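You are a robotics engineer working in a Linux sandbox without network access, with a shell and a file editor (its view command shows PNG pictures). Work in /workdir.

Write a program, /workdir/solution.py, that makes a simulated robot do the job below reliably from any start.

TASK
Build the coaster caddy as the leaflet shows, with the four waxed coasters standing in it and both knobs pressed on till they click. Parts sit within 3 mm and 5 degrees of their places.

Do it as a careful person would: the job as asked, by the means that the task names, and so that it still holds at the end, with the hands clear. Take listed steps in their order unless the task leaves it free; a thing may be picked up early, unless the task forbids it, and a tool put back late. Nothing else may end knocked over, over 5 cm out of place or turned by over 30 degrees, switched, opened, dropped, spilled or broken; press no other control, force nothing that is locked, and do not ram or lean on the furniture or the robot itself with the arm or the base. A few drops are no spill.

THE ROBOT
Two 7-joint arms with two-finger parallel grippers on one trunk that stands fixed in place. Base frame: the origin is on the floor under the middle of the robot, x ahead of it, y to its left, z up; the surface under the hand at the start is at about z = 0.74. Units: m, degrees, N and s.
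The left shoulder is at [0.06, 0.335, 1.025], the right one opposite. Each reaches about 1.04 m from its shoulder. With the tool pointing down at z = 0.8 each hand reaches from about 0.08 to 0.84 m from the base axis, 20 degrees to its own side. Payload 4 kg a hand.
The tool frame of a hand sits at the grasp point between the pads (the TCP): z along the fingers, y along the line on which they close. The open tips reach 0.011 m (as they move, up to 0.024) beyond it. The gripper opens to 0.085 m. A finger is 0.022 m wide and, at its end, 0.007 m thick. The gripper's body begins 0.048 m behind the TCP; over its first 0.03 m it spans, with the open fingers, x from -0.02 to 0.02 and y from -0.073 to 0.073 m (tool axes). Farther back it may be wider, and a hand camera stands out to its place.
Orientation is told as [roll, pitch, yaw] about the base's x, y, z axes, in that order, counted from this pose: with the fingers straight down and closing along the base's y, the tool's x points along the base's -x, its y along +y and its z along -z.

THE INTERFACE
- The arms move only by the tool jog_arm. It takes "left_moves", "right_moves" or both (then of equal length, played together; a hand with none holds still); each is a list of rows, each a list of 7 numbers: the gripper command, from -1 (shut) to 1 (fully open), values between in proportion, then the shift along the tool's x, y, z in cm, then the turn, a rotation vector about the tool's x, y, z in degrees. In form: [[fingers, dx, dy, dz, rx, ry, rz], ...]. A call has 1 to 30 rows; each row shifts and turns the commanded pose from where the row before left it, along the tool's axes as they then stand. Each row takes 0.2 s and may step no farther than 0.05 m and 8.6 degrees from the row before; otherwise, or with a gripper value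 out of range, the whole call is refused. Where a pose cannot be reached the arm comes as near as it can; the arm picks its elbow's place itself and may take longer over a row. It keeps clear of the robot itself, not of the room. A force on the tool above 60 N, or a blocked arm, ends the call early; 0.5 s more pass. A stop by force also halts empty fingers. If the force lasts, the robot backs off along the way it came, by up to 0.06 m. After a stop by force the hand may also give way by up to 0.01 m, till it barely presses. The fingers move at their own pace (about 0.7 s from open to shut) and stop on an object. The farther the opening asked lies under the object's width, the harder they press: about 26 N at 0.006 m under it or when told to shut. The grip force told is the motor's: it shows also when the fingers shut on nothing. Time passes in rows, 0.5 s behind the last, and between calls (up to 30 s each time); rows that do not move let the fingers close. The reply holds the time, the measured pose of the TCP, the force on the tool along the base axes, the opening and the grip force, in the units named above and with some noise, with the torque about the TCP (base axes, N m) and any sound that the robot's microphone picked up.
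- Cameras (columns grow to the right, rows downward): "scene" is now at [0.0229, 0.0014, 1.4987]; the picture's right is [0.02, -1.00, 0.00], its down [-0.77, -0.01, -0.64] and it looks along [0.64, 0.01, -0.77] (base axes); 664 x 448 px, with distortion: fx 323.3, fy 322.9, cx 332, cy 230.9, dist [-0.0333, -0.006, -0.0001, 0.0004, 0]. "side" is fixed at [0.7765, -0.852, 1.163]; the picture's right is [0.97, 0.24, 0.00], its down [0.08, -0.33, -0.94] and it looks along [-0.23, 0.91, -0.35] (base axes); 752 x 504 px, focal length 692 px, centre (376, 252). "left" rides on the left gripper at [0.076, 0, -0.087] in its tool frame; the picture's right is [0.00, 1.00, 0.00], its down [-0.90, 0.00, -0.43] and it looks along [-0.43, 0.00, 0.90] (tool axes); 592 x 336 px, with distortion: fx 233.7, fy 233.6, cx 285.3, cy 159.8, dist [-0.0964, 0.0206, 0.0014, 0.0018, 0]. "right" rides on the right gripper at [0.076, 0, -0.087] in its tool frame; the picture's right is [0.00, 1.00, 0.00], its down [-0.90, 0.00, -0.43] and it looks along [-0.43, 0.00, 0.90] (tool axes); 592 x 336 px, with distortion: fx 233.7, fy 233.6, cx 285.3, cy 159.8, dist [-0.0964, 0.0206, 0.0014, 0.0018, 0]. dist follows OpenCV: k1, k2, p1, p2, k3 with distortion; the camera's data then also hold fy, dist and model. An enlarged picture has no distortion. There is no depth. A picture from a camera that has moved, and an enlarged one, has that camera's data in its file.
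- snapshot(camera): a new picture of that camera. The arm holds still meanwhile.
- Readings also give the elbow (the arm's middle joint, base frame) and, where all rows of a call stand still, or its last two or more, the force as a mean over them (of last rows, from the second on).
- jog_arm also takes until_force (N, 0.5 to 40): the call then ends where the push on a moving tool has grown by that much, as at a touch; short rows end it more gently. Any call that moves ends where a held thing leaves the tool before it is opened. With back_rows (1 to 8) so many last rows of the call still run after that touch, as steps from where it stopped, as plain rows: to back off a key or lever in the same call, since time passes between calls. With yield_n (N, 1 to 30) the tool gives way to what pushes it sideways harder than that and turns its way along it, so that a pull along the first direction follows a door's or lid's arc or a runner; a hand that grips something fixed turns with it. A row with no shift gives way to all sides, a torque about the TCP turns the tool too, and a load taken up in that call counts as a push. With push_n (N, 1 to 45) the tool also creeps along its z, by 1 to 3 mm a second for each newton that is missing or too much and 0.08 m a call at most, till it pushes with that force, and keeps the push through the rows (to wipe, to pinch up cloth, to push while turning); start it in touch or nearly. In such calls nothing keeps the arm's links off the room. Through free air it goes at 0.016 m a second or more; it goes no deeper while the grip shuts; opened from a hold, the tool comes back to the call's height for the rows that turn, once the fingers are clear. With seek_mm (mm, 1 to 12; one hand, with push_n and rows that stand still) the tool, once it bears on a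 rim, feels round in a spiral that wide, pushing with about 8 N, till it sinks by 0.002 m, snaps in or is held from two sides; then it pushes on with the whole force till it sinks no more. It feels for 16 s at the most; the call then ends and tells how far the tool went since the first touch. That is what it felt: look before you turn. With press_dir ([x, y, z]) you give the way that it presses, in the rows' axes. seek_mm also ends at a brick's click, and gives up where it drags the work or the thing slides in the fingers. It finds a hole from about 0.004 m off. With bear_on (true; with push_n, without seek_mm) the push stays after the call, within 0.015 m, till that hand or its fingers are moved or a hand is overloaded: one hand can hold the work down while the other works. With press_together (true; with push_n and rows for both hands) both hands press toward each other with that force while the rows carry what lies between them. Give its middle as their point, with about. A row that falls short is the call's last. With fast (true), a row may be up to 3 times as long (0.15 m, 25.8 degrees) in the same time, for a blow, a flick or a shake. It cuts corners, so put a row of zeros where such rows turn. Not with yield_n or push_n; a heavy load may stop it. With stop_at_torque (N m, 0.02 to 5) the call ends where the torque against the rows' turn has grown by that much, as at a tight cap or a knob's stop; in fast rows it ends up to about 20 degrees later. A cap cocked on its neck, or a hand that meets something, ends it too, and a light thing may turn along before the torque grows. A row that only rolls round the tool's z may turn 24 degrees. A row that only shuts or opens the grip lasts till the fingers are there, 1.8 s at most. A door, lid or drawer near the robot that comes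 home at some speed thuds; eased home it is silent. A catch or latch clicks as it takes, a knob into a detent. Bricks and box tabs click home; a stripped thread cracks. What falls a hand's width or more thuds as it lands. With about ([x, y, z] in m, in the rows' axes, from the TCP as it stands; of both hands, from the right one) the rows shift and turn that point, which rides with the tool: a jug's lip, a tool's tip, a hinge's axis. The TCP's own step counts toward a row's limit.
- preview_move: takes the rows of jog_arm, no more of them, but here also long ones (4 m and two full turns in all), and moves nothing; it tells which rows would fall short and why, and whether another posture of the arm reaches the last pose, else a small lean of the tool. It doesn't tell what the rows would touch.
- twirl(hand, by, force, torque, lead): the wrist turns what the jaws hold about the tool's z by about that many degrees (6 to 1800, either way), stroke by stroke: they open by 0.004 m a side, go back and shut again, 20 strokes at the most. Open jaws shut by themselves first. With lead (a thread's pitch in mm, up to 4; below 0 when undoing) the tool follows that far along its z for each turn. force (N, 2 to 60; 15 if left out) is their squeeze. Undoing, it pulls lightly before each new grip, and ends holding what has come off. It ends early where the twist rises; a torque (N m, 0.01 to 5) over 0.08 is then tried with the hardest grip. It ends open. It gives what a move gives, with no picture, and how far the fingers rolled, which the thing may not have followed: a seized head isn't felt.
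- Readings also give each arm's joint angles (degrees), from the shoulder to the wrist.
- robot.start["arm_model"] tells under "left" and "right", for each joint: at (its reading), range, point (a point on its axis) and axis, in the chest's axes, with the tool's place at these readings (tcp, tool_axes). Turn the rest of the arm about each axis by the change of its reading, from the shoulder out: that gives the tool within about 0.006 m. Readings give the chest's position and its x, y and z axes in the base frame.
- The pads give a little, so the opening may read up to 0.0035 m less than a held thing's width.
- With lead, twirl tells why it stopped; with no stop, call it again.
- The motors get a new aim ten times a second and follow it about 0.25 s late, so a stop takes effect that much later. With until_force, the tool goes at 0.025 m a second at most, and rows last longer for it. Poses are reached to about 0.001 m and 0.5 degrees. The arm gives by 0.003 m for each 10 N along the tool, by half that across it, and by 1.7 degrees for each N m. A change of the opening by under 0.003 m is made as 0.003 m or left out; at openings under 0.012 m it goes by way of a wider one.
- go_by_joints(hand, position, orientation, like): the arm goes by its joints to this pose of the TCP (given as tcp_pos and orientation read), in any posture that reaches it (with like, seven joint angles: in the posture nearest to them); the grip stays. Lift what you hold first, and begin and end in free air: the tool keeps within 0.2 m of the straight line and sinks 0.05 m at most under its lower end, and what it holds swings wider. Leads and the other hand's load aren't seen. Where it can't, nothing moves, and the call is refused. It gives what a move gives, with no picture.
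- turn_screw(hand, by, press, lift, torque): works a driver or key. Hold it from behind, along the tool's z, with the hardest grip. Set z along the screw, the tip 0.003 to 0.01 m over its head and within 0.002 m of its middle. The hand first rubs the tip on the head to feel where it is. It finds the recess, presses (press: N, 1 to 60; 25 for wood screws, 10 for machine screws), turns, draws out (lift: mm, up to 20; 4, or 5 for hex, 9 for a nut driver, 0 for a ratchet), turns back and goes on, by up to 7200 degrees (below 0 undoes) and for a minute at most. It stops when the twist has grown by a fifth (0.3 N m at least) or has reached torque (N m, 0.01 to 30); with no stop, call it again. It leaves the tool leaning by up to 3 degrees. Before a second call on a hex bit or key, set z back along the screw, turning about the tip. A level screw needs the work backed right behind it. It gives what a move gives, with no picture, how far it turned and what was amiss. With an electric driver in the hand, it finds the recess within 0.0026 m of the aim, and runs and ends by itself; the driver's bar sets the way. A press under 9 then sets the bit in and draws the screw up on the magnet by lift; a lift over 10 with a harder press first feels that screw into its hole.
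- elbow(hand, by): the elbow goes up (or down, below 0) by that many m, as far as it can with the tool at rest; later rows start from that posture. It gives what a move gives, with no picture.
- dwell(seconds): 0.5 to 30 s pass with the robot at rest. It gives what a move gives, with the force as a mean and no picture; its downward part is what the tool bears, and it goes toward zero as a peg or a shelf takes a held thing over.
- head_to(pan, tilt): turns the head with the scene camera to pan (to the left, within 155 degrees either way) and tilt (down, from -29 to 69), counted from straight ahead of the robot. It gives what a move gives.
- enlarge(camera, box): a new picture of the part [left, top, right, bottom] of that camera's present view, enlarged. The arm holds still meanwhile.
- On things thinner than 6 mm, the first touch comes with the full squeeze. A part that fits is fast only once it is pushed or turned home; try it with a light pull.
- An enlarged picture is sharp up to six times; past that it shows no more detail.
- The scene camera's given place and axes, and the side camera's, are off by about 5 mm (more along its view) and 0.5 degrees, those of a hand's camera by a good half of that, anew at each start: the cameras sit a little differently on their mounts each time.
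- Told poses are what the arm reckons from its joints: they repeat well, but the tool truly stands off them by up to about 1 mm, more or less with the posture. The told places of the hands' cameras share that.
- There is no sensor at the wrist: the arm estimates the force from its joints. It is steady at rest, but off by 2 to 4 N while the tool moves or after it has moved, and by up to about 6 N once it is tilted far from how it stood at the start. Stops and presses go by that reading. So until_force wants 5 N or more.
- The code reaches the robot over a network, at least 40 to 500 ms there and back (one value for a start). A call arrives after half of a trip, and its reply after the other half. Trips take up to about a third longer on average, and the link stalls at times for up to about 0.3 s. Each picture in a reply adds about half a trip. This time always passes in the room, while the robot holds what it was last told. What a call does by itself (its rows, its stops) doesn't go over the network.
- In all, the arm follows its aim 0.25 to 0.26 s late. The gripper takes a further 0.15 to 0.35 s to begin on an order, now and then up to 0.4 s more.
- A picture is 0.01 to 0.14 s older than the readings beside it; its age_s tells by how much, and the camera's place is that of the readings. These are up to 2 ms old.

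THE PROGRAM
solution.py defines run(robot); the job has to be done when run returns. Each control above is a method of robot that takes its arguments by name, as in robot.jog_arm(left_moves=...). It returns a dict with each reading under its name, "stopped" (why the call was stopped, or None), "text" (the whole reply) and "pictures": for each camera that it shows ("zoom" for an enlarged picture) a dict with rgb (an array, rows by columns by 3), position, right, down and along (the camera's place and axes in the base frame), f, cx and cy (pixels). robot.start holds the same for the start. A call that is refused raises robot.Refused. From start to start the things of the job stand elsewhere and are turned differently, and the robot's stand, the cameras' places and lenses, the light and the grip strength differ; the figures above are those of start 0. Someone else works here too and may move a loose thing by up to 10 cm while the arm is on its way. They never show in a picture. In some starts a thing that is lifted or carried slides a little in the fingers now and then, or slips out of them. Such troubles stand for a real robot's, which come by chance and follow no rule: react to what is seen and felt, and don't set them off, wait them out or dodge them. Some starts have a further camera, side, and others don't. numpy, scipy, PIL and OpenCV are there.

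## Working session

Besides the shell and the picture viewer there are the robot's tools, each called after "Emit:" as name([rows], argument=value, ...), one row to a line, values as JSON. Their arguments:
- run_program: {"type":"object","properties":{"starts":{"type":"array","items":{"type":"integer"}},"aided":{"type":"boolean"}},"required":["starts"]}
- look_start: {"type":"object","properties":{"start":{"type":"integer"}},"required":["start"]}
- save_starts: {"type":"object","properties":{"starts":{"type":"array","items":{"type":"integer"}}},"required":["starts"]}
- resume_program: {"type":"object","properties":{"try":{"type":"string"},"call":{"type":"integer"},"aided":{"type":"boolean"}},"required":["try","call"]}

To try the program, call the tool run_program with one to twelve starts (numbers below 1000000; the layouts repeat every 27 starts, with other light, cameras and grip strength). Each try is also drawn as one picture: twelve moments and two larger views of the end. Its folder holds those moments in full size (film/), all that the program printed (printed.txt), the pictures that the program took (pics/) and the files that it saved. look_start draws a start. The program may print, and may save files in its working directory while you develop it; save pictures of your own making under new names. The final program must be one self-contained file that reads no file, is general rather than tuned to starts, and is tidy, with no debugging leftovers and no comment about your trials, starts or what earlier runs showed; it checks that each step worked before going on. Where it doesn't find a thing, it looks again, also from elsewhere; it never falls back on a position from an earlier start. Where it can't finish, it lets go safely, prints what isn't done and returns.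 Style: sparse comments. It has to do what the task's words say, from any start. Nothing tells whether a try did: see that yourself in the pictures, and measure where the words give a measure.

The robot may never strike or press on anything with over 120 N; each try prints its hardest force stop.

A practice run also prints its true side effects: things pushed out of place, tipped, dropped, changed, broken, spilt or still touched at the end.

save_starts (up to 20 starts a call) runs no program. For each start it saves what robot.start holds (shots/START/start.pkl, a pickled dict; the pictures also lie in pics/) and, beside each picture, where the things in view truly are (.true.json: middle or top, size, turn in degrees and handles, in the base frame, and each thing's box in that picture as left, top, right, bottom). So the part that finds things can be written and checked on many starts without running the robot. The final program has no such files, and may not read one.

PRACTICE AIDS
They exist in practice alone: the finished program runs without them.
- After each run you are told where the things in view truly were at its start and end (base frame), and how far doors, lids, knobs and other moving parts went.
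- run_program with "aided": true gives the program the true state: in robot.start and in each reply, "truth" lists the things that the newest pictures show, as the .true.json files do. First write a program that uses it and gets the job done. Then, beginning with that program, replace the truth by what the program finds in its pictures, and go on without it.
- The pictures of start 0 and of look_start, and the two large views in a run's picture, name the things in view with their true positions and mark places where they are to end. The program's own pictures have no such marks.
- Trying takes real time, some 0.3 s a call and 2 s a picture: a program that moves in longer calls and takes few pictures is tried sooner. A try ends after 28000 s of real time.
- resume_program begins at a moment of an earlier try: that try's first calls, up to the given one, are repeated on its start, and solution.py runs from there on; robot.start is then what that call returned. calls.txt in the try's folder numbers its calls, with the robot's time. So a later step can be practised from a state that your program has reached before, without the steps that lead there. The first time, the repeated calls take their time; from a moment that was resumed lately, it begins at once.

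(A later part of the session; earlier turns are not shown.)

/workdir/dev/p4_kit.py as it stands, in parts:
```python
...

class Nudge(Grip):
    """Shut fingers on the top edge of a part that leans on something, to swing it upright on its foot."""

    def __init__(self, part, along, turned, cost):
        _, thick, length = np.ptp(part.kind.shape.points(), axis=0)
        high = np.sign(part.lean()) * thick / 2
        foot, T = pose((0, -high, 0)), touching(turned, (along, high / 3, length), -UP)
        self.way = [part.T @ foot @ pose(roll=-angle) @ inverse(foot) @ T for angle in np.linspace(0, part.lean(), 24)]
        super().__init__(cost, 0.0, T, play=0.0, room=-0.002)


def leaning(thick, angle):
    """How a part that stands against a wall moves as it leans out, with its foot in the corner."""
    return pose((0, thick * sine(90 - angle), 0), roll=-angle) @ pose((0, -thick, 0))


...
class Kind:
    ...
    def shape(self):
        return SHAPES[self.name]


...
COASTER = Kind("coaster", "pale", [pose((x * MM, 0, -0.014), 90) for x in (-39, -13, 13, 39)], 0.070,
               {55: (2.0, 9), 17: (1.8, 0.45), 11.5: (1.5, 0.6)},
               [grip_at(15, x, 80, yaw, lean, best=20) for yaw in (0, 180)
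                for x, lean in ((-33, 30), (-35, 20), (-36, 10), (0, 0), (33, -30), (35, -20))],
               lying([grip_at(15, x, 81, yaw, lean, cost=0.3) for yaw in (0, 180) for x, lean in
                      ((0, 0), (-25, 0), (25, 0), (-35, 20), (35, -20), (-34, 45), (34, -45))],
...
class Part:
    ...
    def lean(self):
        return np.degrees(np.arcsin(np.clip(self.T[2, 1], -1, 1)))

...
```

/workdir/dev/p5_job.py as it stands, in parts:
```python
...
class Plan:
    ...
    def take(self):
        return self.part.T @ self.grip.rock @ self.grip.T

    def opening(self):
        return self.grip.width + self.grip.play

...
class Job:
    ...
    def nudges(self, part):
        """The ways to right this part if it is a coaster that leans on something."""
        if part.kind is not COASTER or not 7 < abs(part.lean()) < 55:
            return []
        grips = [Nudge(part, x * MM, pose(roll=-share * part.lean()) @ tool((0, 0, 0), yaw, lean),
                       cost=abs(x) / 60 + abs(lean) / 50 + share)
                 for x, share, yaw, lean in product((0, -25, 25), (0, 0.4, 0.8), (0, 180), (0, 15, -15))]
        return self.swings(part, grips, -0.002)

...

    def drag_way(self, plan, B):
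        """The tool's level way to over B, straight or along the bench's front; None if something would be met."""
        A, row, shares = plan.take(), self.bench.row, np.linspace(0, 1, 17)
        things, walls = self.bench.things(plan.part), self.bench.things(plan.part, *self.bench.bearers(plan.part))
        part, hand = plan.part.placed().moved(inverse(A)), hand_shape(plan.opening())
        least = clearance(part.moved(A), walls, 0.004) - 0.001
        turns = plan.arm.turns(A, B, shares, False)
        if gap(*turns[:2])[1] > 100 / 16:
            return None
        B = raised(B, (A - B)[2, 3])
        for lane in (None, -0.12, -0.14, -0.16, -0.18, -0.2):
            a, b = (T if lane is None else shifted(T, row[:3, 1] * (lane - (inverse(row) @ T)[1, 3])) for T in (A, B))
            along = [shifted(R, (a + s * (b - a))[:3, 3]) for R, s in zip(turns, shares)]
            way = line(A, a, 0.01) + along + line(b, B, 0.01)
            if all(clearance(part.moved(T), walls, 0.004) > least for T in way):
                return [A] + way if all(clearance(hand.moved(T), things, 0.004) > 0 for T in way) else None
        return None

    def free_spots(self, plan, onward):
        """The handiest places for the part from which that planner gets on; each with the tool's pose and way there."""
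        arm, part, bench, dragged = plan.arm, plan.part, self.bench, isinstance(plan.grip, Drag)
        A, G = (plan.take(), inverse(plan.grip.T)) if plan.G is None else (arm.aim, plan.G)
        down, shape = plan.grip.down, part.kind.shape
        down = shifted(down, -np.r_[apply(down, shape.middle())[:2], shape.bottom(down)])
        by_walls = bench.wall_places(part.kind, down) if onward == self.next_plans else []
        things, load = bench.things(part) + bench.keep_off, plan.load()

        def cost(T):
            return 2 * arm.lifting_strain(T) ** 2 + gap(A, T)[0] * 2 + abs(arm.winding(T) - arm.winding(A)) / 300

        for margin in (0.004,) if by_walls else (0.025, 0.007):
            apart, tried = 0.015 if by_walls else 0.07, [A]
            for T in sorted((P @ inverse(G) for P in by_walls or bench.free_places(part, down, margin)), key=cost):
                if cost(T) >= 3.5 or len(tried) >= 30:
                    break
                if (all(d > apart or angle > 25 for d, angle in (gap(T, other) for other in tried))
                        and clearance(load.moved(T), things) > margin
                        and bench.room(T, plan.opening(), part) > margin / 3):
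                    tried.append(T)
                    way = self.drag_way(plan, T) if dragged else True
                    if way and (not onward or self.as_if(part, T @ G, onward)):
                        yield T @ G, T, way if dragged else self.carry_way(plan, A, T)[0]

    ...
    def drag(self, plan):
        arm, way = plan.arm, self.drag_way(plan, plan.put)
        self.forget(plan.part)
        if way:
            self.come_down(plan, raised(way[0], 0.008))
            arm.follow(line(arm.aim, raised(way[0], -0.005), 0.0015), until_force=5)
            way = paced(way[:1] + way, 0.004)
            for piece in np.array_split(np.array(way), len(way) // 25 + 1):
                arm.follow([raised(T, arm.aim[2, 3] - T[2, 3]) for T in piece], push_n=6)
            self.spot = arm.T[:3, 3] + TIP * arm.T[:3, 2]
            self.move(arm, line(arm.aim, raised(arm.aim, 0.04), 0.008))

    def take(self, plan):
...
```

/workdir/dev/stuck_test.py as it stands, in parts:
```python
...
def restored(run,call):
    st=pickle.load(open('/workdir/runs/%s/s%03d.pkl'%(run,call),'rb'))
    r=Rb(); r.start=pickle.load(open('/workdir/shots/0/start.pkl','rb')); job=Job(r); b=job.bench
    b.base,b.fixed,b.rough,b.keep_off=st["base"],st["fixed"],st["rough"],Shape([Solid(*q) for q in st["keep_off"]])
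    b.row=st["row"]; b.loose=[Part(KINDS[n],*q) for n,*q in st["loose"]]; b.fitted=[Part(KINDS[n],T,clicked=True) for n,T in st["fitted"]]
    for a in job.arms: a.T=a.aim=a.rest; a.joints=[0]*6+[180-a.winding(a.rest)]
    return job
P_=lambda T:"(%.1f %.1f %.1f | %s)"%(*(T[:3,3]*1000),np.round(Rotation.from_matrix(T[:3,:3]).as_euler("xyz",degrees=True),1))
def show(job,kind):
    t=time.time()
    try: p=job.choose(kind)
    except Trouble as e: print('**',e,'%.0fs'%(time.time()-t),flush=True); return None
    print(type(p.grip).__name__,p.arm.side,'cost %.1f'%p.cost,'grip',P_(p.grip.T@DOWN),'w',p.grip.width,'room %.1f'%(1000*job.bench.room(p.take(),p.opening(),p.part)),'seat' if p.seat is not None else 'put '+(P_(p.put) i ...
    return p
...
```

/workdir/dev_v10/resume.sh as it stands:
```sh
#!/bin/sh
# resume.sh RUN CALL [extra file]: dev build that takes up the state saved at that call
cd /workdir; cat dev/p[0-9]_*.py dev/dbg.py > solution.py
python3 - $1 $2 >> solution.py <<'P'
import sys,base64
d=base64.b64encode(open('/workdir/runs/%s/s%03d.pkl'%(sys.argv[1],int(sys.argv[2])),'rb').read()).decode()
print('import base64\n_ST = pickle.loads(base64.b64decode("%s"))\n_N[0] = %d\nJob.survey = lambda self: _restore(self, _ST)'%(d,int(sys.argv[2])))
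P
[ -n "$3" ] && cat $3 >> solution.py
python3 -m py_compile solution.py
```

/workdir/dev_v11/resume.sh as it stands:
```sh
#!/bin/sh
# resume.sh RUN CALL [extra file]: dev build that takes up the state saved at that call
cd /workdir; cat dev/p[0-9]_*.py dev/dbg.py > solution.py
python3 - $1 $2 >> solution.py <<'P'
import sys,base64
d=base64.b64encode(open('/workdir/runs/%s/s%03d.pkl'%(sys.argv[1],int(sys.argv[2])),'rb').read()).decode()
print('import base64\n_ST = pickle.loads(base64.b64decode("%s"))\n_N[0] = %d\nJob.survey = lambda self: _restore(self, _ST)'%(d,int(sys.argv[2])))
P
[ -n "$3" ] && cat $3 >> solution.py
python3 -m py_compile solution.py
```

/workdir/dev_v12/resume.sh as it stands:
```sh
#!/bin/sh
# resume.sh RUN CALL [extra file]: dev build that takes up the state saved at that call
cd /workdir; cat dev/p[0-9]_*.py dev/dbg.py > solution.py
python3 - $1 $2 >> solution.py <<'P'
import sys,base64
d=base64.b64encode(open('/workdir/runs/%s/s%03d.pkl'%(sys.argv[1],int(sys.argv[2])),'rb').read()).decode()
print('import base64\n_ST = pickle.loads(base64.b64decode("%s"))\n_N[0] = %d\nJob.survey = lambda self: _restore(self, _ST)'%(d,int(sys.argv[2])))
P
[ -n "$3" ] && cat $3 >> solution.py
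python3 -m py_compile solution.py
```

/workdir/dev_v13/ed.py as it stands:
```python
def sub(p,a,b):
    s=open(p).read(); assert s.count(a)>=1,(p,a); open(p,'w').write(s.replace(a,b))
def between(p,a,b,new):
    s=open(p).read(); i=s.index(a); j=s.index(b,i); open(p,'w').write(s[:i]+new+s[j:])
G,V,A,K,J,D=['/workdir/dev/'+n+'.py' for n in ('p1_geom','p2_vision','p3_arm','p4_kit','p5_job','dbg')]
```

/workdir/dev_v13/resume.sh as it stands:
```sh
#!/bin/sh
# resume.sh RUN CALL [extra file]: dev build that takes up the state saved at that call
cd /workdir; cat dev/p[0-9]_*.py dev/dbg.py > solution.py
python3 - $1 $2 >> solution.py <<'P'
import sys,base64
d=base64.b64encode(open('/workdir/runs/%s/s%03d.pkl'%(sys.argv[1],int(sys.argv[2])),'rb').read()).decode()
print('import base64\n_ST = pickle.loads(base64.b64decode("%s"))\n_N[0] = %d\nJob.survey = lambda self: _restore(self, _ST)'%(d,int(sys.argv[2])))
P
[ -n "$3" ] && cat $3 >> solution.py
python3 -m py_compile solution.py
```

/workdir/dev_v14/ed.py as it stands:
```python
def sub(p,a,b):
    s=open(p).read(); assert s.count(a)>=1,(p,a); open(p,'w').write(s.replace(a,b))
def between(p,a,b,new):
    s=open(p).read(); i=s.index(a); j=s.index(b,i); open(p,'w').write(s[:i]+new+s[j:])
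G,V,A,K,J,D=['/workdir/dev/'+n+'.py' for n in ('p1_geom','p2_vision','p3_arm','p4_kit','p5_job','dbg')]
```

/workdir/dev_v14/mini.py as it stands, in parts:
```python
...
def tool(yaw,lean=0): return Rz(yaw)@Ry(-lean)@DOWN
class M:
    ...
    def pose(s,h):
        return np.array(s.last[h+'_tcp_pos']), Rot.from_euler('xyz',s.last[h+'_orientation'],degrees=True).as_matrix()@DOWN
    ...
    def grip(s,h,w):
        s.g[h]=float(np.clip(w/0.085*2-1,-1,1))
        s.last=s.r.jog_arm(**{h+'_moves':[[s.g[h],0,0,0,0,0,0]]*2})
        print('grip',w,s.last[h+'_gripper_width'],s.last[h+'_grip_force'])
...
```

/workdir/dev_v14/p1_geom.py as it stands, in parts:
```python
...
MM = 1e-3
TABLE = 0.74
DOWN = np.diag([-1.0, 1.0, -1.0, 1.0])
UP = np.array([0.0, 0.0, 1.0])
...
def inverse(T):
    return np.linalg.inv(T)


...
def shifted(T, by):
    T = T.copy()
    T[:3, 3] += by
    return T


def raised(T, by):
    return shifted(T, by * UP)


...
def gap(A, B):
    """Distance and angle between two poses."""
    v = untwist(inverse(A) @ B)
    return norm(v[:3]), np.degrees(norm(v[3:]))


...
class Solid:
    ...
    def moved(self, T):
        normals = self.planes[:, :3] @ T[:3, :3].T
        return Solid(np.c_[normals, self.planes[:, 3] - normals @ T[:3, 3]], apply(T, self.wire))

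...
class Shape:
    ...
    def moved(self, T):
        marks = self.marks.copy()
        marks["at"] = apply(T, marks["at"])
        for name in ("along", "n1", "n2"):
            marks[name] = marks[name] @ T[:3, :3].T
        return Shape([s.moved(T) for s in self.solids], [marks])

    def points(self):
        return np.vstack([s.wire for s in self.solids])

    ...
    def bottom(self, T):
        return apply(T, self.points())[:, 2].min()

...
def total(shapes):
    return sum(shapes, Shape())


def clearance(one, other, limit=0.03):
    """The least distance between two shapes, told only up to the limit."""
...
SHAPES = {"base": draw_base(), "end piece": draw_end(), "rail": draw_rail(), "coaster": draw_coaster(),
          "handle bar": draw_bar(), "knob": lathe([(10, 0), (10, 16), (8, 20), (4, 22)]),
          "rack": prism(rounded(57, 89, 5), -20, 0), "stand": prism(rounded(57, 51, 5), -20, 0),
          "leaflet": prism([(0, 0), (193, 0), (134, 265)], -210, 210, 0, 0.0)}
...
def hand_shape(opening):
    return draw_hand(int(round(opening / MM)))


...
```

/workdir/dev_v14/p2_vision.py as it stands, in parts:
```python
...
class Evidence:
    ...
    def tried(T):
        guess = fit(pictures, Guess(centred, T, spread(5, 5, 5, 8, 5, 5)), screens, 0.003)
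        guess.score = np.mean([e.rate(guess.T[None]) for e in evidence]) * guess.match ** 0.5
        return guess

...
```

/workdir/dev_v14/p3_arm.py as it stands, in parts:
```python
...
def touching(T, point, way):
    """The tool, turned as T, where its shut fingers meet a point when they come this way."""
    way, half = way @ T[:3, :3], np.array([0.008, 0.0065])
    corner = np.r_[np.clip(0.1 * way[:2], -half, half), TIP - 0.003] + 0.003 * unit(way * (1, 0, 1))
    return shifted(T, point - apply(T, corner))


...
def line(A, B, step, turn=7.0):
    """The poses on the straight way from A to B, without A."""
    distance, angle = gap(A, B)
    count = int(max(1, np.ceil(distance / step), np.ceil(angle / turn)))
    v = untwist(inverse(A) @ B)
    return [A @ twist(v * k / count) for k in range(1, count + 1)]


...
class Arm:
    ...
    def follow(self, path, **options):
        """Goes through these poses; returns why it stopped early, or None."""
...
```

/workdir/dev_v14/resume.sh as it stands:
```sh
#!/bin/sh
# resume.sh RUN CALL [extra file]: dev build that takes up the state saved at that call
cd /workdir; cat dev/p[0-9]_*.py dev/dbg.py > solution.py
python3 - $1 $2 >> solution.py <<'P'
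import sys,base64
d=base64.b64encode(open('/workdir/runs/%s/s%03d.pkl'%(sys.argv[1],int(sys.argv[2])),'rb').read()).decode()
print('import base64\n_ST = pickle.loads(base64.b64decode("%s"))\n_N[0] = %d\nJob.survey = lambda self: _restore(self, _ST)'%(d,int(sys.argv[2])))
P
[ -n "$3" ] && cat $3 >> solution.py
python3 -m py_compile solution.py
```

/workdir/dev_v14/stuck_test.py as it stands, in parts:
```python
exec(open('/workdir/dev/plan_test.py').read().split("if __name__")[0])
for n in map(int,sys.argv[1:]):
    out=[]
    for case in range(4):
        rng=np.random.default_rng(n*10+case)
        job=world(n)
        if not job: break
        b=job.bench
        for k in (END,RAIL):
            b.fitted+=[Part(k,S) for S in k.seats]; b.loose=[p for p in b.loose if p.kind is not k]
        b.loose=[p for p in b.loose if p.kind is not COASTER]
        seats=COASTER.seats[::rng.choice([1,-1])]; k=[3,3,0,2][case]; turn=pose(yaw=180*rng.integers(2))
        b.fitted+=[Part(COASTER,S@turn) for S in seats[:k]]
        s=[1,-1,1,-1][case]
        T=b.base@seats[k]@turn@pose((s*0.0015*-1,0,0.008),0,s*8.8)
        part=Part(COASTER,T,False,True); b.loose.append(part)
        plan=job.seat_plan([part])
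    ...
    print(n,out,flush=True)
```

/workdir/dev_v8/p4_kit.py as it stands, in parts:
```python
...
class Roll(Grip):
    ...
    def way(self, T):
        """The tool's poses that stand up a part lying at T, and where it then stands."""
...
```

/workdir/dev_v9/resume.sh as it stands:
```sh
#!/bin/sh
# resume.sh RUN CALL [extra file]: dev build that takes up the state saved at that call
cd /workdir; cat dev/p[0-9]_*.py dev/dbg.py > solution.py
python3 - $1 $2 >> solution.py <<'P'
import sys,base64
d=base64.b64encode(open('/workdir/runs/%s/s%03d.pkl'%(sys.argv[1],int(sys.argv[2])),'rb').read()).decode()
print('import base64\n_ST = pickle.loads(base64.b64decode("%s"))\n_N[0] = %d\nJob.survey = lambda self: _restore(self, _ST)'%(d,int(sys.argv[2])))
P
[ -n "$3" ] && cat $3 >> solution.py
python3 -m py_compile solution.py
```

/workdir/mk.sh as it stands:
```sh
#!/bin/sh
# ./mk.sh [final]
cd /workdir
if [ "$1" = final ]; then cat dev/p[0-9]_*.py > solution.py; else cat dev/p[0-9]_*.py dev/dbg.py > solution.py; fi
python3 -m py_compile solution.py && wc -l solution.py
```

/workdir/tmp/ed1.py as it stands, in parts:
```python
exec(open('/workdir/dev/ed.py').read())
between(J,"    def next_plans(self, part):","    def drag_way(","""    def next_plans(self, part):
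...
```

```bash
cd /workdir; grep -n "PLAN\|TROUBLE\|LOCATED\|STATE\|push_n" runs/075_start244/log.txt | cut -c1-250; head -30 runs/075_start244/log.txt | cut -c1-220
```

```text
1: 483 STATE at call 308
3: 486 PLAN coaster Nudge left cost 3.20 part (485.0 201.2 756.1 | [-26.3  -0.1  -0. ]) grip (-0.0 -5.0 119.7 | [-21.   0. 180.]) rock 0 seat False 0.0
16: 500   #318 t597 l 27 {'push_n': 6} [0.4865, 0.1926, 0.8776] [-20.8, -0.3, 178.6] F [-0.7, -0.8, 6.7] w 0.0 J [  5  44 -42  92  45  76 -61]  
52: 538 LOCATED coaster True loose [('(485.4 200.7 755.9 | [-26.4  -0.1   0. ])', array([485.3, 221.8, 798.5]))] fitted 6
54: 538 STATE at call 343
56: 545 PLAN coaster Nudge left cost 3.35 part (485.4 200.7 755.9 | [-26.4  -0.1   0. ]) grip (-0.0 -5.1 119.7 | [-21.1   0.  180. ]) rock 0 seat False 0.0
69: 558   #353 t664 l 27 {'push_n': 6} [0.4868, 0.1929, 0.8774] [-21.4, -0.2, 178.8] F [-1.7, 0.0, 6.5] w 0.0 J [ 10  41 -32  92  40  72 -57]  
106: 594 LOCATED coaster True loose [('(485.5 200.8 755.8 | [-26.4  -0.2  -0. ])', array([485.4, 221.9, 798.4]))] fitted 6
108: 594 STATE at call 379
110: 600 PLAN coaster Nudge left cost 3.33 part (485.5 200.8 755.8 | [-26.4  -0.2  -0. ]) grip (-0.0 -5.1 119.7 | [-21.1   0.  180. ]) rock 0 seat False 0.0
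123: 615   #389 t731 l 27 {'push_n': 6} [0.4869, 0.1915, 0.8777] [-21.3, -0.5, 178.5] F [-0.5, -1.6, 5.6] w 0.0 J [ 15  39 -25  92  35  70 -52]  
159: 650 LOCATED coaster True loose [('(485.1 200.0 756.4 | [-27.   -0.1  -0.1])', array([485. , 221.6, 798.7]))] fitted 6
161: 650 STATE at call 414
163: 658 PLAN coaster Nudge left cost 3.34 part (485.1 200.0 756.4 | [-27.   -0.1  -0.1]) grip (-0.0 -5.3 119.7 | [-21.6   0.  180. ]) rock 0 seat False 0.0
181: 677   #424 t794 l 27 {'push_n': 6} [0.4865, 0.1914, 0.8777] [-21.7, -0.1, 178.6] F [-1.7, -0.3, 6.9] w 0.0 J [ 18  38 -21  92  33  68 -51]  
223: 716 LOCATED coaster True loose [('(484.2 199.1 756.6 | [-27.6   0.   -0.3])', array([484.3, 221.1, 798.7]))] fitted 6
225: 716 STATE at call 450
227: 723 PLAN coaster Nudge left cost 3.38 part (484.2 199.1 756.6 | [-27.6   0.   -0.3]) grip (-0.0 -5.5 119.7 | [-22.1   0.  180. ]) rock 0 seat False 0.0
240: 738   #460 t863 l 27 {'push_n': 6} [0.4841, 0.1905, 0.8776] [-22.0, 0.2, -179.7] F [1.2, -0.3, 6.1] w 0.0 J [ 20  38 -18  92  31  68 -52]  
277: 775 LOCATED coaster True loose [('(485.4 201.1 755.6 | [-26.2  -0.3  -0.2])', array([485.2, 222.1, 798.2]))] fitted 6
279: 775 STATE at call 486
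281: 782 PLAN coaster Nudge left cost 3.30 part (485.4 201.1 755.6 | [-26.2  -0.3  -0.2]) grip (-0.0 -5.0 119.7 | [-21.   0. 180.]) rock 0 seat False 0.0
294: 797   #496 t928 l 27 {'push_n': 6} [0.4867, 0.1921, 0.8777] [-20.9, -0.1, 178.7] F [1.3, 0.4, 7.5] w 0.0 J [ 23  37 -12  93  27  65 -46]  
324: 830 LOCATED coaster True loose [('(484.4 201.3 757.3 | [-26.9   0.1  -0.3])', array([484.6, 222.8, 799.7]))] fitted 6
326: 830 STATE at call 521
328: 835 PLAN coaster Nudge left cost 2.85 part (484.4 201.3 757.3 | [-26.9   0.1  -0.3]) grip (0.0 -5.2 119.7 | [21.5  0.   0. ]) rock 0 seat False 0.0
344: 850   #531 t988 l 27 {'push_n': 6} [0.4836, 0.193, 0.8775] [21.6, -0.5, 1.1] F [-2.9, -0.1, 6.6] w 0.0 J [  2  47 -49  92  49  80 112]  
380: 881 LOCATED coaster True loose [('(484.7 201.1 755.7 | [-26.5   0.   -0. ])', array([484.7, 222.3, 798.2]))] fitted 6
382: 881 STATE at call 556
384: 887 PLAN coaster Nudge left cost 3.41 part (484.7 201.1 755.7 | [-26.5   0.   -0. ]) grip (-0.0 -5.1 119.7 | [-21.2   0.  180. ]) rock 0 seat False 0.0
402: 904   #566 t1050 l 27 {'push_n': 6} [0.4843, 0.1939, 0.8776] [-21.3, 0.2, -179.8] F [0.8, 0.1, 6.8] w 0.0 J [ 27  36  -6  93  24  64 -45]  
439: 939 LOCATED coaster True loose [('(485.0 200.0 756.2 | [-27.2  -0.2  -0.1])', array([484.8, 221.7, 798.4]))] fitted 6
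441: 939 STATE at call 592
443: 946 PLAN coaster Nudge left cost 3.36 part (485.0 200.0 756.2 | [-27.2  -0.2  -0.1]) grip (-0.0 -5.4 119.7 | [-21.8   0.  180. ]) rock 0 seat False 0.0
461: 963   #602 t1118 l 27 {'push_n': 6} [0.4839, 0.1918, 0.8776] [-21.6, 0.5, -179.6] F [-1.3, -0.2, 6.1] w 0.0 J [ 31  36   0  93  21  64 -43]  
496: 996 LOCATED coaster True loose [('(484.4 201.7 755.4 | [-19.9  -0.1   0.1])', array([484.3, 217.8, 800. ]))] fitted 6
498: 996 STATE at call 627
500:1003 PLAN coaster Nudge left cost 1.66 part (484.4 201.7 755.4 | [-19.9  -0.1   0.1]) grip (0.0 -2.5 119.0 | [  0.   0. 180.]) rock 0 seat False 0.0
520:1028   #637 t1185 l 27 {'push_n': 6} [0.4846, 0.1969, 0.864] [0.0, 0.1, 179.9] F [0.1, -1.1, 4.7] w 0.0 J [ 16  31  -2 102   2  47 -19]  
555:1062 LOCATED coaster True loose [('(485.0 202.9 745.5 | [ 0.   0.  -0.2])', array([485. , 202.9, 793. ]))] fitted 6
557:1062 STATE at call 662
559:1068 PLAN coaster Grip left cost 4.53 part (485.0 202.9 745.5 | [ 0.   0.  -0.2]) grip (-40.2 0.0 103.6 | [  0. -10.   0.]) rock 0 seat (-13.0 0.0 -14.0 | [  0.   0. -90.]) 2
598:1108 STATE at call 687
600:1109 PLAN coaster Grip left cost 4.57 part (482.2 247.9 745.0 | [0.  0.  0.8]) grip (-40.2 0.0 103.6 | [  0. -10.   0.]) rock 0 seat (-39.0 0.0 -14.0 | [  0.   0. -90.]) 2
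656:1163 TROUBLE the coaster doesn't sit right
707:1216 LOCATED coaster True loose [] fitted 8
709:1216 TROUBLE enough
 483 STATE at call 308
 486   #309 preview every row is in reach
 486 PLAN coaster Nudge left cost 3.20 part (485.0 201.2 756.1 | [-26.3  -0.1  -0. ]) grip (-0.0 -5.0 119.7 | [-21.   0. 180.]) rock 0 seat False 0.0
 486   #310 preview every row is in reach
 486   #311 t578 l 1  [0.4853, 0.231, 0.9296] [0.0, -0.1, 48.7] F [-0.1, -2.1, -0.2] w 0.0851 J [-30  56 -88  97  56  84  67]  
 489   #312 t583 l 19  [0.4851, 0.2555, 0.9253] [5.2, -0.1, -179.8] F [-0.1, -2.1, 1.9] w 0.0851 J [-32  38 -61  99  32  62 -38]  
 491   #314 snapshot left
 491     fit check_base sup 0.86 m 0.63 n 513 chg [-0.64 -0.2  -0.36  0.02  0.18 -0.18] (476.5 -79.9 759.6 | [ 0.   0.2 -0.2])
 491     fit check_part sup 0.80 m 0.75 n 165 chg [-1.1  -0.26 -0.66  0.1  -0.09 -0.09] (319.0 -85.4 739.3 | [ 0.1 -0.1 -0.1])
 491     fit check_part sup 0.79 m 0.74 n 165 chg [ 0.88 -0.29 -0.68  0.1  -0.09 -0.08] (319.0 -85.4 739.3 | [ 0.1 -0.1 -0.1])
 491     fit check_part sup 0.85 m 0.68 n 87 chg [-0.3  -1.24  0.42  0.04 -0.04 -1.72] (484.7 200.0 756.5 | [ 0.  -0.  -1.7])
 491     fit check_part sup 0.85 m 0.68 n 87 chg [-0.3  -1.24  0.42  0.04 -0.04 -1.72] (484.7 200.0 756.5 | [ 0.  -0.  -1.7])
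 492   #315 t586 l 4  [0.4858, 0.2541, 0.9246] [5.1, 0.1, 178.3] F [-0.2, -0.7, 1.9] w 0.0 J [-32  38 -61  99  32  62 -37]  
 494   #316 t589 l 11 {'until_force': 10} [0.4859, 0.2485, 0.873] [5.1, 0.1, 178.3] F [-1.1, -0.5, 1.4] w 0.0 J [-28  41 -56 103  36  55 -40]  
 495   #317 t591 l 10 {'until_force': 5} [0.4861, 0.2477, 0.8651] [5.1, 0.1, 178.3] F [-0.4, 0.5, 1.8] w 0.0 J [-28  42 -56 104  38  54 -41] STOP stopped in row 9 (left hand): F
 500   #318 t597 l 27 {'push_n': 6} [0.4865, 0.1926, 0.8776] [-20.8, -0.3, 178.6] F [-0.7, -0.8, 6.7] w 0.0 J [  5  44 -42  92  45  76 -61]  
 504   #319 t602 l 20  [0.486, 0.1925, 0.9237] [-20.8, -0.7, 178.2] F [-0.1, -1.5, -2.3] w 0.0 J [  5  40 -43  88  41  81 -56]  
 505   #320 preview every row is in reach
 505   #321 preview every row is in reach
 505   #322 t603 l 1  [0.4863, 0.1922, 0.9378] [-20.8, -0.6, 178.2] F [1.2, -0.5, -2.2] w 0.0 J [  5  39 -43  87  40  82 -55]  
 509   #323 t608 l 23  [0.4047, 0.193, 0.9371] [0.2, -30.0, 18.7] F [0.0, -1.0, -0.5] w 0.0848 J [-16  34 -84 128  71  71  55]  
 510   #325 snapshot left
 510   #326 preview every row is in reach
 511   #327 preview every row is in reach
 511   #328 t611 l 1  [0.4047, 0.193, 0.9371] [0.1, -29.9, 19.0] F [0.4, -0.7, -0.5] w 0.0848 J [-16  34 -84 128  71  71  55]  
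 515   #329 t617 l 27  [0.5192, 0.2328, 0.9244] [-0.1, -15.1, -160.7] F [-2.4, -0.6, -2.2] w 0.0848 J [-16  46 -46  77  22  81 -48]  
 517   #331 snapshot left
 517   #332 preview every row is in reach
 517   #333 preview every row is in reach
 518   #334 t619 l 1  [0.5193, 0.2327, 0.9248] [-0.1, -15.0, -160.9] F [-2.6, -0.6, -2.1] w 0.0848 J [-16  46 -46  77  22  81 -48]  
```

```bash
cd /workdir && python3 - <<'E'
exec(open('/workdir/dev/ed.py').read())
between(K,'class Nudge(Grip):','def leaning(thick, angle):','''class Nudge(Grip):
    """Shut fingers on the top edge of a part that leans on something, to swing it upright or some degrees past."""

    def __init__(self, part, along, turned, past, cost):
        _, thick, length = np.ptp(part.kind.shape.points(), axis=0)
        side = np.sign(part.lean())
        foot, T = pose((0, -side * thick / 2, 0)), touching(turned, (along, side * thick / 6, length), -UP)
        angles = np.linspace(0, part.lean() + side * past, 24)
        self.way = [part.T @ foot @ pose(roll=-angle) @ inverse(foot) @ T for angle in angles]
        super().__init__(cost, 0.0, T, play=0.0, room=-0.002)


''')
sub(J,'''        grips = [Nudge(part, x * MM, pose(roll=-share * part.lean()) @ tool((0, 0, 0), yaw, lean),
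''','''        past = 18 * (sum(isinstance(grip, Nudge) for _, grip in self.tried) % 2)  # if it has fallen back
        grips = [Nudge(part, x * MM, pose(roll=-share * part.lean()) @ tool((0, 0, 0), yaw, lean), past,
''')
E
grep -n "class Nudge" -A16 dev/p4_kit.py; ./mk.sh; awk 'length>120' dev/p[0-9]_*.py
cat > tmp/t2.py <<'E'
exec(open('/workdir/dev/stuck_test.py').read().split("if __name__=='__main__':\n    job=restored")[0])
job=restored('074_start244',308); p=show(job,COASTER); job.tried.append((p.arm,p.grip)); p=show(job,COASTER); print(P_(p.grip.way[-1]@DOWN))
E
python3 tmp/t2.py
cat > tmp/e9.py <<'E'

_fo = Job.fit_one
def _fo2(self, kind):
    if not self.tried and len(self.bench.fitted) == 6: self.tried.append((None, Nudge.__new__(Nudge)))
    if len(self.bench.fitted) > 6: raise RuntimeError("enough")
    return _fo(self, kind)
Job.fit_one = _fo2
E
dev/resume.sh 074_start244 308 tmp/e9.py
```

```text
36:class Nudge(Grip):
37-    """Shut fingers on the top edge of a part that leans on something, to swing it upright or some degrees past."""
38-
39-    def __init__(self, part, along, turned, past, cost):
40-        _, thick, length = np.ptp(part.kind.shape.points(), axis=0)
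41-        side = np.sign(part.lean())
42-        foot, T = pose((0, -side * thick / 2, 0)), touching(turned, (along, side * thick / 6, length), -UP)
43-        angles = np.linspace(0, part.lean() + side * past, 24)
44-        self.way = [part.T @ foot @ pose(roll=-angle) @ inverse(foot) @ T for angle in angles]
45-        super().__init__(cost, 0.0, T, play=0.0, room=-0.002)
46-
47-
48-def leaning(thick, angle):
49-    """How a part that stands against a wall moves as it leans out, with its foot in the corner."""
50-    return pose((0, thick * sine(90 - angle), 0), roll=-angle) @ pose((0, -thick, 0))
51-
52-
2525 solution.py
Nudge left cost 3.5 grip (0.0 -5.0 119.7 | [21.  0.  0.]) w 0.0 room 1.5 put  2s
Nudge left cost 3.5 grip (0.0 -5.0 119.7 | [21.  0.  0.]) w 0.0 room 1.5 put  2s
(484.8 159.0 862.7 | [39.  -0.1 -0. ])
```

```bash
cd /workdir && cat > tmp/e9.py <<'E'

_fo = Job.fit_one
_CNT = [0]
def _fo2(self, kind):
    if not self.tried and len(self.bench.fitted) == 6: self.tried.append((None, Nudge.__new__(Nudge)))
    _CNT[0] += 1
    if len(self.bench.fitted) > 6 or _CNT[0] > 4: raise RuntimeError("enough")
    return _fo(self, kind)
Job.fit_one = _fo2
E
dev/resume.sh 074_start244 308 tmp/e9.py
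```

```text
(no output)
```

Emit:
resume_program(try="074_start244", call=308)

```text
start 244: the program ran to its end; ended at 717 s after 65 calls; force stops 0; side effects: none; picture: runs/076_start244/film.png
truly, at the start (base frame, m): caddy base middle [0.477, -0.079, 0.75], turned 97.0 degrees; waxed coaster middle [0.485, 0.249, 0.792], turned 0.0 degrees; waxed coaster middle [0.485, 0.203, 0.792], turned 0.0 degrees; waxed coaster middle [0.485, 0.157, 0.792], turned 0.0 degrees; waxed coaster middle [0.485, 0.111, 0.792], turned 0.0 degrees; caddy end piece middle [0.485, -0.223, 0.83], turned -90.0 degrees; caddy rail middle [0.315, 0.171, 0.751], turned -84.0 degrees; caddy end piece middle [0.485, -0.287, 0.83], turned -90.0 degrees; caddy rail middle [0.38, 0.125, 0.751], turned 96.0 degrees; caddy handle bar middle [0.321, -0.085, 0.746], turned 62.0 degrees; caddy knob middle [0.499, -0.403, 0.751], turned 93.0 degrees; caddy knob middle [0.383, -0.26, 0.751], turned 174.0 degrees; coaster caddy leaflet middle [0.687, -0.013, 0.873], turned -93.0 degrees
truly, at the end (base frame, m): caddy base middle [0.477, -0.081, 0.75], turned 97.0 degrees; waxed coaster middle [0.485, 0.253, 0.793], turned 0.0 degrees; waxed coaster middle [0.479, -0.093, 0.793], turned 7.0 degrees; waxed coaster middle [0.476, -0.068, 0.793], turned 7.0 degrees; waxed coaster middle [0.472, -0.042, 0.793], turned 8.0 degrees; caddy end piece middle [0.468, -0.016, 0.831], turned -83.0 degrees; caddy rail middle [0.422, -0.088, 0.787], turned -83.0 degrees; caddy end piece middle [0.485, -0.146, 0.831], turned -83.0 degrees; caddy rail middle [0.531, -0.074, 0.787], turned 97.0 degrees; caddy handle bar middle [0.321, -0.085, 0.746], turned 62.0 degrees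; caddy knob middle [0.499, -0.403, 0.751], turned 93.0 degrees; caddy knob middle [0.383, -0.26, 0.751], turned 174.0 degrees; green trainer hose middle [0.353, -0.605, 0.744]
Stopped: enough. Not fitted: 1 x coaster, 1 x handle bar, 2 x knob.
```

```bash
cd /workdir; grep -n "PLAN\|TROUBLE\|LOCATED\|STATE\|push_n" runs/076_start244/log.txt | cut -c1-250
```

```text
1:   0 STATE at call 308
3:   3 PLAN coaster Nudge left cost 3.20 part (485.0 201.2 756.1 | [-26.3  -0.1  -0. ]) grip (-0.0 -5.0 119.7 | [-21.   0. 180.]) rock 0 seat False 0.0
21:  24   #318 t601 l 27 {'push_n': 6} [0.4855, 0.1592, 0.8633] [-39.0, -0.3, 179.4] F [-1.7, -3.7, 3.6] w 0.0 J [ 23  54 -33  79  48  92 -68]  
57:  66 LOCATED coaster True loose [('(485.5 204.7 753.0 | [16.4  0.  -0.3])', array([485.4, 191.3, 798.5]))] fitted 6
59:  66 STATE at call 343
61:  75 PLAN coaster Grip left cost 4.27 part (485.5 204.7 753.0 | [16.4  0.  -0.3]) grip (-43.2 0.0 102.6 | [  0. -20.   0.]) rock 0 seat (-13.0 0.0 -14.0 | [  0.   0. -90.]) 2
```

```bash
cd /workdir && cp -r dev dev_v15 && cat > tmp/e10.py <<'E'

_fo = Job.fit_one
_CNT = [0]
def _fo2(self, kind):
    _CNT[0] += 1
    if len(self.bench.fitted) > 7 or _CNT[0] > 5: raise RuntimeError("enough")
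    return _fo(self, kind)
Job.fit_one = _fo2
E
dev/resume.sh 074_start240 287 tmp/e10.py
```

```text
(no output)
```

Emit:
resume_program(try="074_start240", call=287)

```text
start 240: the program ran to its end; ended at 724 s after 88 calls; force stops 0; side effects: none; picture: runs/077_start240/film.png
truly, at the start (base frame, m): caddy base middle [0.432, -0.092, 0.75], turned -90.0 degrees; waxed coaster middle [0.435, 0.199, 0.792], turned 0.0 degrees; waxed coaster middle [0.435, 0.153, 0.792], turned 0.0 degrees; waxed coaster middle [0.435, 0.107, 0.792], turned 0.0 degrees; waxed coaster middle [0.435, 0.061, 0.792], turned 0.0 degrees; caddy end piece middle [0.435, -0.273, 0.83], turned -90.0 degrees; caddy rail middle [0.271, 0.103, 0.751], turned -95.0 degrees; caddy end piece middle [0.435, -0.337, 0.83], turned -90.0 degrees; caddy rail middle [0.324, 0.138, 0.751], turned -89.0 degrees; caddy handle bar middle [0.292, -0.084, 0.746], turned -79.0 degrees; caddy knob middle [0.305, -0.242, 0.751], turned 174.0 degrees; caddy knob middle [0.301, -0.297, 0.751], turned 48.0 degrees; coaster caddy leaflet middle [0.633, -0.078, 0.873], turned -93.0 degrees; red hose plug middle [0.395, -0.478, 0.747], turned -90.0 degrees; red hose plug middle [0.395, -0.532, 0.747], turned -90.0 degrees
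truly, at the end (base frame, m): caddy base middle [0.433, -0.094, 0.75], turned -89.0 degrees; waxed coaster middle [0.433, -0.055, 0.793], turned -89.0 degrees; waxed coaster middle [0.433, -0.081, 0.793], turned 0.0 degrees; waxed coaster middle [0.434, -0.107, 0.793], turned 1.0 degrees; waxed coaster middle [0.434, -0.133, 0.793], turned 1.0 degrees; caddy end piece middle [0.432, -0.028, 0.831], turned -89.0 degrees; caddy rail middle [0.378, -0.095, 0.787], turned -89.0 degrees; caddy end piece middle [0.434, -0.16, 0.831], turned -89.0 degrees; caddy rail middle [0.488, -0.093, 0.787], turned -89.0 degrees; caddy handle bar middle [0.292, -0.084, 0.746], turned -79.0 degrees; caddy knob middle [0.305, -0.242, 0.751], turned 174.0 degrees; caddy knob middle [0.301, -0.297, 0.751], turned 48.0 degrees; green trainer hose middle [0.303, -0.655, 0.744]; red trainer hose middle [0.303, -0.543, 0.744]; green hose plug middle [0.395, -0.644, 0.747], turned -90.0 degrees
Stopped: enough. Not fitted: 1 x handle bar, 2 x knob.
```

```bash
cd /workdir; grep -n "PLAN\|TROUBLE\|LOCATED\|STATE\|push_n" runs/077_start240/log.txt | cut -c1-250
```

```text
1: 373 STATE at call 287
3: 377 PLAN coaster Drag left cost -0.99 part (545.4 52.1 749.4 | [-71.9   1.   87. ]) grip (0.0 -23.7 47.5 | [-90. -30. 180.]) rock 18 seat False 0.0
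19: 394   #297 t549 l 24 {'push_n': 6} [0.4078, 0.0542, 0.7901] [0.2, 0.0, -123.3] F [0.2, 0.9, 4.7] w 0.0703 J [ 45  38  10 107 -10  36 -86]  
20: 398   #298 t554 l 24 {'push_n': 6} [0.3143, 0.0579, 0.7843] [0.0, -0.1, -122.8] F [-0.4, 0.6, 0.6] w 0.0703 J [ 54  34  10 120 -12  27 -92]  
21: 401   #299 t560 l 24 {'push_n': 6} [0.3149, 0.1529, 0.7708] [0.5, -0.2, -121.0] F [-1.5, 0.4, 6.9] w 0.0708 J [ 39  32   6 132 -12  16 -81]  
22: 405   #300 t565 l 24 {'push_n': 6} [0.3583, 0.2038, 0.7718] [-0.9, -0.2, -119.5] F [-3.6, 0.4, 4.9] w 0.0691 J [ 27  33   6 129 -10  20 -73]  
23: 409   #301 t570 l 23 {'push_n': 6} [0.4108, 0.2065, 0.7697] [-5.1, -2.1, -119.0] F [-4.2, 0.0, 6.8] w 0.0703 J [ 23  38   7 115 -10  33 -70] STOP stops so far: 1 stopped in row 23 (left hand): the arm was blocked (hand on something outside); the 
24: 409   #302 t571 l 23 {'push_n': 6} [0.4223, 0.2066, 0.7728] [-4.0, -1.8, -118.7] F [2.0, 2.1, 11.4] w 0.0725 J [ 23  38   7 114 -10  33 -70] STOP stops so far: 1 stopped in row 2 (left hand): the held thing left the tool; the commanded pose is no
26: 410 TROUBLE the left hand was stopped: stopped in row 3 (left hand): the held thing left the tool; the commanded pose is now the measured one
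61: 449 LOCATED coaster True loose [('(282.0 169.5 747.5 | [-90.    0.  -90.2])', array([329.5, 169.3, 747.5]))] fitted 7
63: 449 STATE at call 328
68: 459 PLAN coaster Pivot right cost 0.51 part (282.0 169.5 747.5 | [-90.    0.  -90.2]) grip (3.5 -22.5 -21.5 | [-169.9  -85.9 -100.1]) rock 0 seat False 0.0
82: 477 STATE at call 343
88: 485 PLAN coaster Grip left cost 4.62 part (369.0 169.7 740.0 | [ 0.   0.  90.5]) grip (43.2 -0.0 102.6 | [  0. -20. 180.]) rock 0 seat (39.0 0.0 -14.0 | [  0.   0. -90.]) -2
```

```bash
cd /workdir && grep -n "^from\|^import" dev/p1_geom.py && grep -n "^def total" -A5 dev/p1_geom.py && python3 - <<'E'
exec(open('/workdir/dev/ed.py').read())
between(J,'    def drag_way(self, plan, B):','    def free_spots(self, plan, onward):','''    def drag_way(self, plan, B):
        """The tool's level way to over B, straight or along the bench's front; None if something would be met."""
        bench, shape, A, shares = self.bench, plan.part.kind.shape, plan.take(), np.linspace(0, 1, 17)
        row, bearers, flat = bench.row, bench.bearers(plan.part), plan.part.T @ plan.grip.rock
        part = shape.moved(inverse(A) @ (raised(flat, TABLE - shape.bottom(flat)) if bearers else plan.part.T))
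        hand, things = hand_shape(plan.opening()), bench.things(plan.part, *bearers)
        under = total(SHAPES[name].moved(bench.fixed[name]) for name in bearers)
        least = clearance(part.moved(A), things, 0.004) - 0.001
        turns = plan.arm.turns(A, B, shares, False)
        if gap(*turns[:2])[1] > 100 / 16:
            return None
        B = raised(B, (A - B)[2, 3])
        for lane in (None, -0.12, -0.14, -0.16, -0.18, -0.2):
            a, b = (T if lane is None else shifted(T, row[:3, 1] * (lane - (inverse(row) @ T)[1, 3])) for T in (A, B))
            along = [shifted(R, (a + s * (b - a))[:3, 3]) for R, s in zip(turns, shares)]
            way = line(A, a, 0.01) + along + line(b, B, 0.01)
            if all(clearance(part.moved(T), things, 0.004) > least for T in way):
                off = [clearance(part.moved(T), under, 0.004) > 0 for T in way]
                if off == sorted(off):  # once off a holder, it can't get back on
                    return [A] + way if all(clearance(hand.moved(T), things + under, 0.004) > 0 for T in way) else None
        return None

''')
sub(J,'''                arm.follow([raised(T, arm.aim[2, 3] - T[2, 3]) for T in piece], push_n=6)
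''','''                if arm.follow([raised(T, arm.aim[2, 3] - T[2, 3]) for T in piece], push_n=6):
                    break
''')
E
./mk.sh; awk 'length>120' dev/p[0-9]_*.py; python3 dev/stuck_test.py 074_start240 287 coaster
```

```text
6:from dataclasses import dataclass, field, replace
7:from functools import cached_property, lru_cache, partial
8:from itertools import islice, product
10:import cv2
11:import numpy as np
12:from scipy import ndimage, sparse
13:from scipy.spatial import ConvexHull
14:from scipy.spatial.transform import Rotation
258:def total(shapes):
259-    return sum(shapes, Shape())
260-
261-
262-def clearance(one, other, limit=0.03):
263-    """The least distance between two shapes, told only up to the limit."""
2530 solution.py
Drag left cost -0.6 grip (0.0 -23.7 47.5 | [90. 75. -0.]) w 0.07 room 11.2 put (324.8 74.0 771.2 | [-180.     0.  -164.5]) 3s
```

```bash
cd /workdir && cp -r dev dev_v16 && ./mk.sh final && head -22 solution.py && (python3 -m pyflakes solution.py 2>/dev/null || true); grep -n "open(\|pickle\|truth\|LOG\|print(" solution.py; grep -n "#" solution.py | grep -v "^[0-9]*:# ----\|# --------" | cut -c1-170; python3 - <<'E'
import ast,re
src=open('/workdir/solution.py').read(); t=ast.parse(src)
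names=[n.name for n in ast.walk(t) if isinstance(n,(ast.FunctionDef,ast.ClassDef))]+[x.id for n in t.body if isinstance(n,ast.Assign) for tt in n.targets for x in ast.walk(tt) if isinstance(x,ast.Name)]+[a.asname or a.name for n in t.body if isinstance(n,(ast.Import,ast.ImportFrom)) for a in n.names]
print('unused:',[n for n in set(names) if len(re.findall(r'\b'+n+r'\b',src))<2])
E
```

```text
2389 solution.py
"""Builds the coaster caddy: end pieces, rails, coasters, handle bar, knobs.

Parts are found by fitting their edges to pictures. Lengths are in m and angles in
degrees; only the drawings of the kit and of the hand are in mm.
"""
from dataclasses import dataclass, field, replace
from functools import cached_property, lru_cache, partial
from itertools import islice, product

import cv2
import numpy as np
from scipy import ndimage, sparse
from scipy.spatial import ConvexHull
from scipy.spatial.transform import Rotation

MM = 1e-3
TABLE = 0.74
DOWN = np.diag([-1.0, 1.0, -1.0, 1.0])
UP = np.array([0.0, 0.0, 1.0])
RANDOM = np.random.default_rng(0)


2371:                print("The hands aren't clear:", failure)
2388:        print(f"Stopped: {failure}. Not fitted: {', '.join(left)}.")
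277:# Each part has x along its length, y through its gripped width and z up.
708:        self.wood = np.maximum(wood, ramp(picture.rgb[..., 1], 55, 40))  # shaded faces have no colour
809:SLACK = spread(0.7, 0.7, 0.7, 0.3, 0.3, 0.3)  # between the commanded and the reached pose
926:        if "snap" in text or "pop" in text:  # a catch takes, or comes undone
1087:    T: np.ndarray  # the tool in the frame of the held part
1088:    rock: np.ndarray = field(default_factory=pose)  # how the part tips as the fingers close
1089:    down: np.ndarray = field(default_factory=pose)  # how the part is turned when it is set down
1090:    play: float = 0.016  # the fingers come this much wider
1091:    room: float = 0.0005  # the least that the hand needs
1107:        angles = np.linspace(90, RANDOM.uniform(2.5, 4.5), 28)  # it falls upright by itself, but tips if pushed too far
1135:    seats: list  # on the base
1136:    hover: float  # this far over its seat it is still free
1137:    gates: dict  # heights over the seat (mm) where it may catch, with its play there in x and y (mm)
1139:    spare_grips: list = field(default_factory=list)  # to move it when it has fallen over or lies in a tight place
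1142:    way_in: tuple = ((0, 0, 0),)  # at a height (mm): its shift (mm) and its slope toward the leading end
1143:    rest: float = 0.0  # it is let go this far over its seat; heights count from there
1144:    slide: float = 6.0  # it still goes in after sliding this far in the fingers (mm)
1145:    sink: float = 0.008  # it may hang this much lower once it has slid
1146:    pivots: tuple = ()  # if it has fallen flat: how far inside a holder's corner it may be stood up (mm)
1195:# A rail is laid in the slots a little to one end, then pushed along till its notches drop.
1202:# A coaster's gripped corner goes in first and leans on the groove's end, so that the far corner clears.
1212:# For a coaster that sticks in the caddy. Its neighbours tip aside a little.
1223:BOARD = pose((0, 0, TABLE + 0.02))  # how the base and the holders lie
1225:# Along the row, from the stand: the hoses, valves, cylinders and sign of another job, and the wall behind the bench.
1238:    stray: bool = False  # no longer as it was laid out
1295:        self.row = None  # the frame of the line of holders
1297:        self.unsure = Shape()  # where a lost part may be
1299:        self.fitted = []  # parts with their poses on the base
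1419:            if part.T[:3, 1] @ along > 0:  # the cork faces away from the stand
1507:                    if name == "stand":  # the head's picture had the same error round about
1568:            return False  # the leaflet's drawings and the floor can look like a part
1613:    seat: np.ndarray = None  # the part on the base; None if it is only to be set down elsewhere
1614:    put: np.ndarray = None  # the tool's pose as it sets it down
1616:    lead: float = 1.0  # the part's leading end
1617:    G: np.ndarray = None  # the part in the tool frame, while it is held
1620:    sunk: float = 0.0  # how far it may have slid
1668:        self.holding = None  # the plan of the part in a hand
1669:        self.spot = None  # where the part in work was last known
1670:        self.tried = []  # the arms and grips used since a part was last fitted
1858:        if kind is COASTER:  # along the row, all facing one way
1892:                best += [plan] if room > -0.004 * (plan.part.kind is COASTER) else []  # its neighbour tips aside
1947:        past = 18 * (sum(isinstance(grip, Nudge) for _, grip in self.tried) % 2)  # if it has fallen back
1989:                if off == sorted(off):  # once off a holder, it can't get back on
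2030:        if kind.wood == "pale":  # from the open end of their holder
2123:        if self.bench.sticks(part):  # out the way that it leans
2169:            if height < -0.003 - kind.rest:  # it gives way in the fingers, or nothing is under it
2175:                if nearest == gate and height < caught - 0.004:  # it gives way in the fingers
2386:    except Exception as failure:  # whatever it was, the hands must still let go
unused: ['__add__']
```

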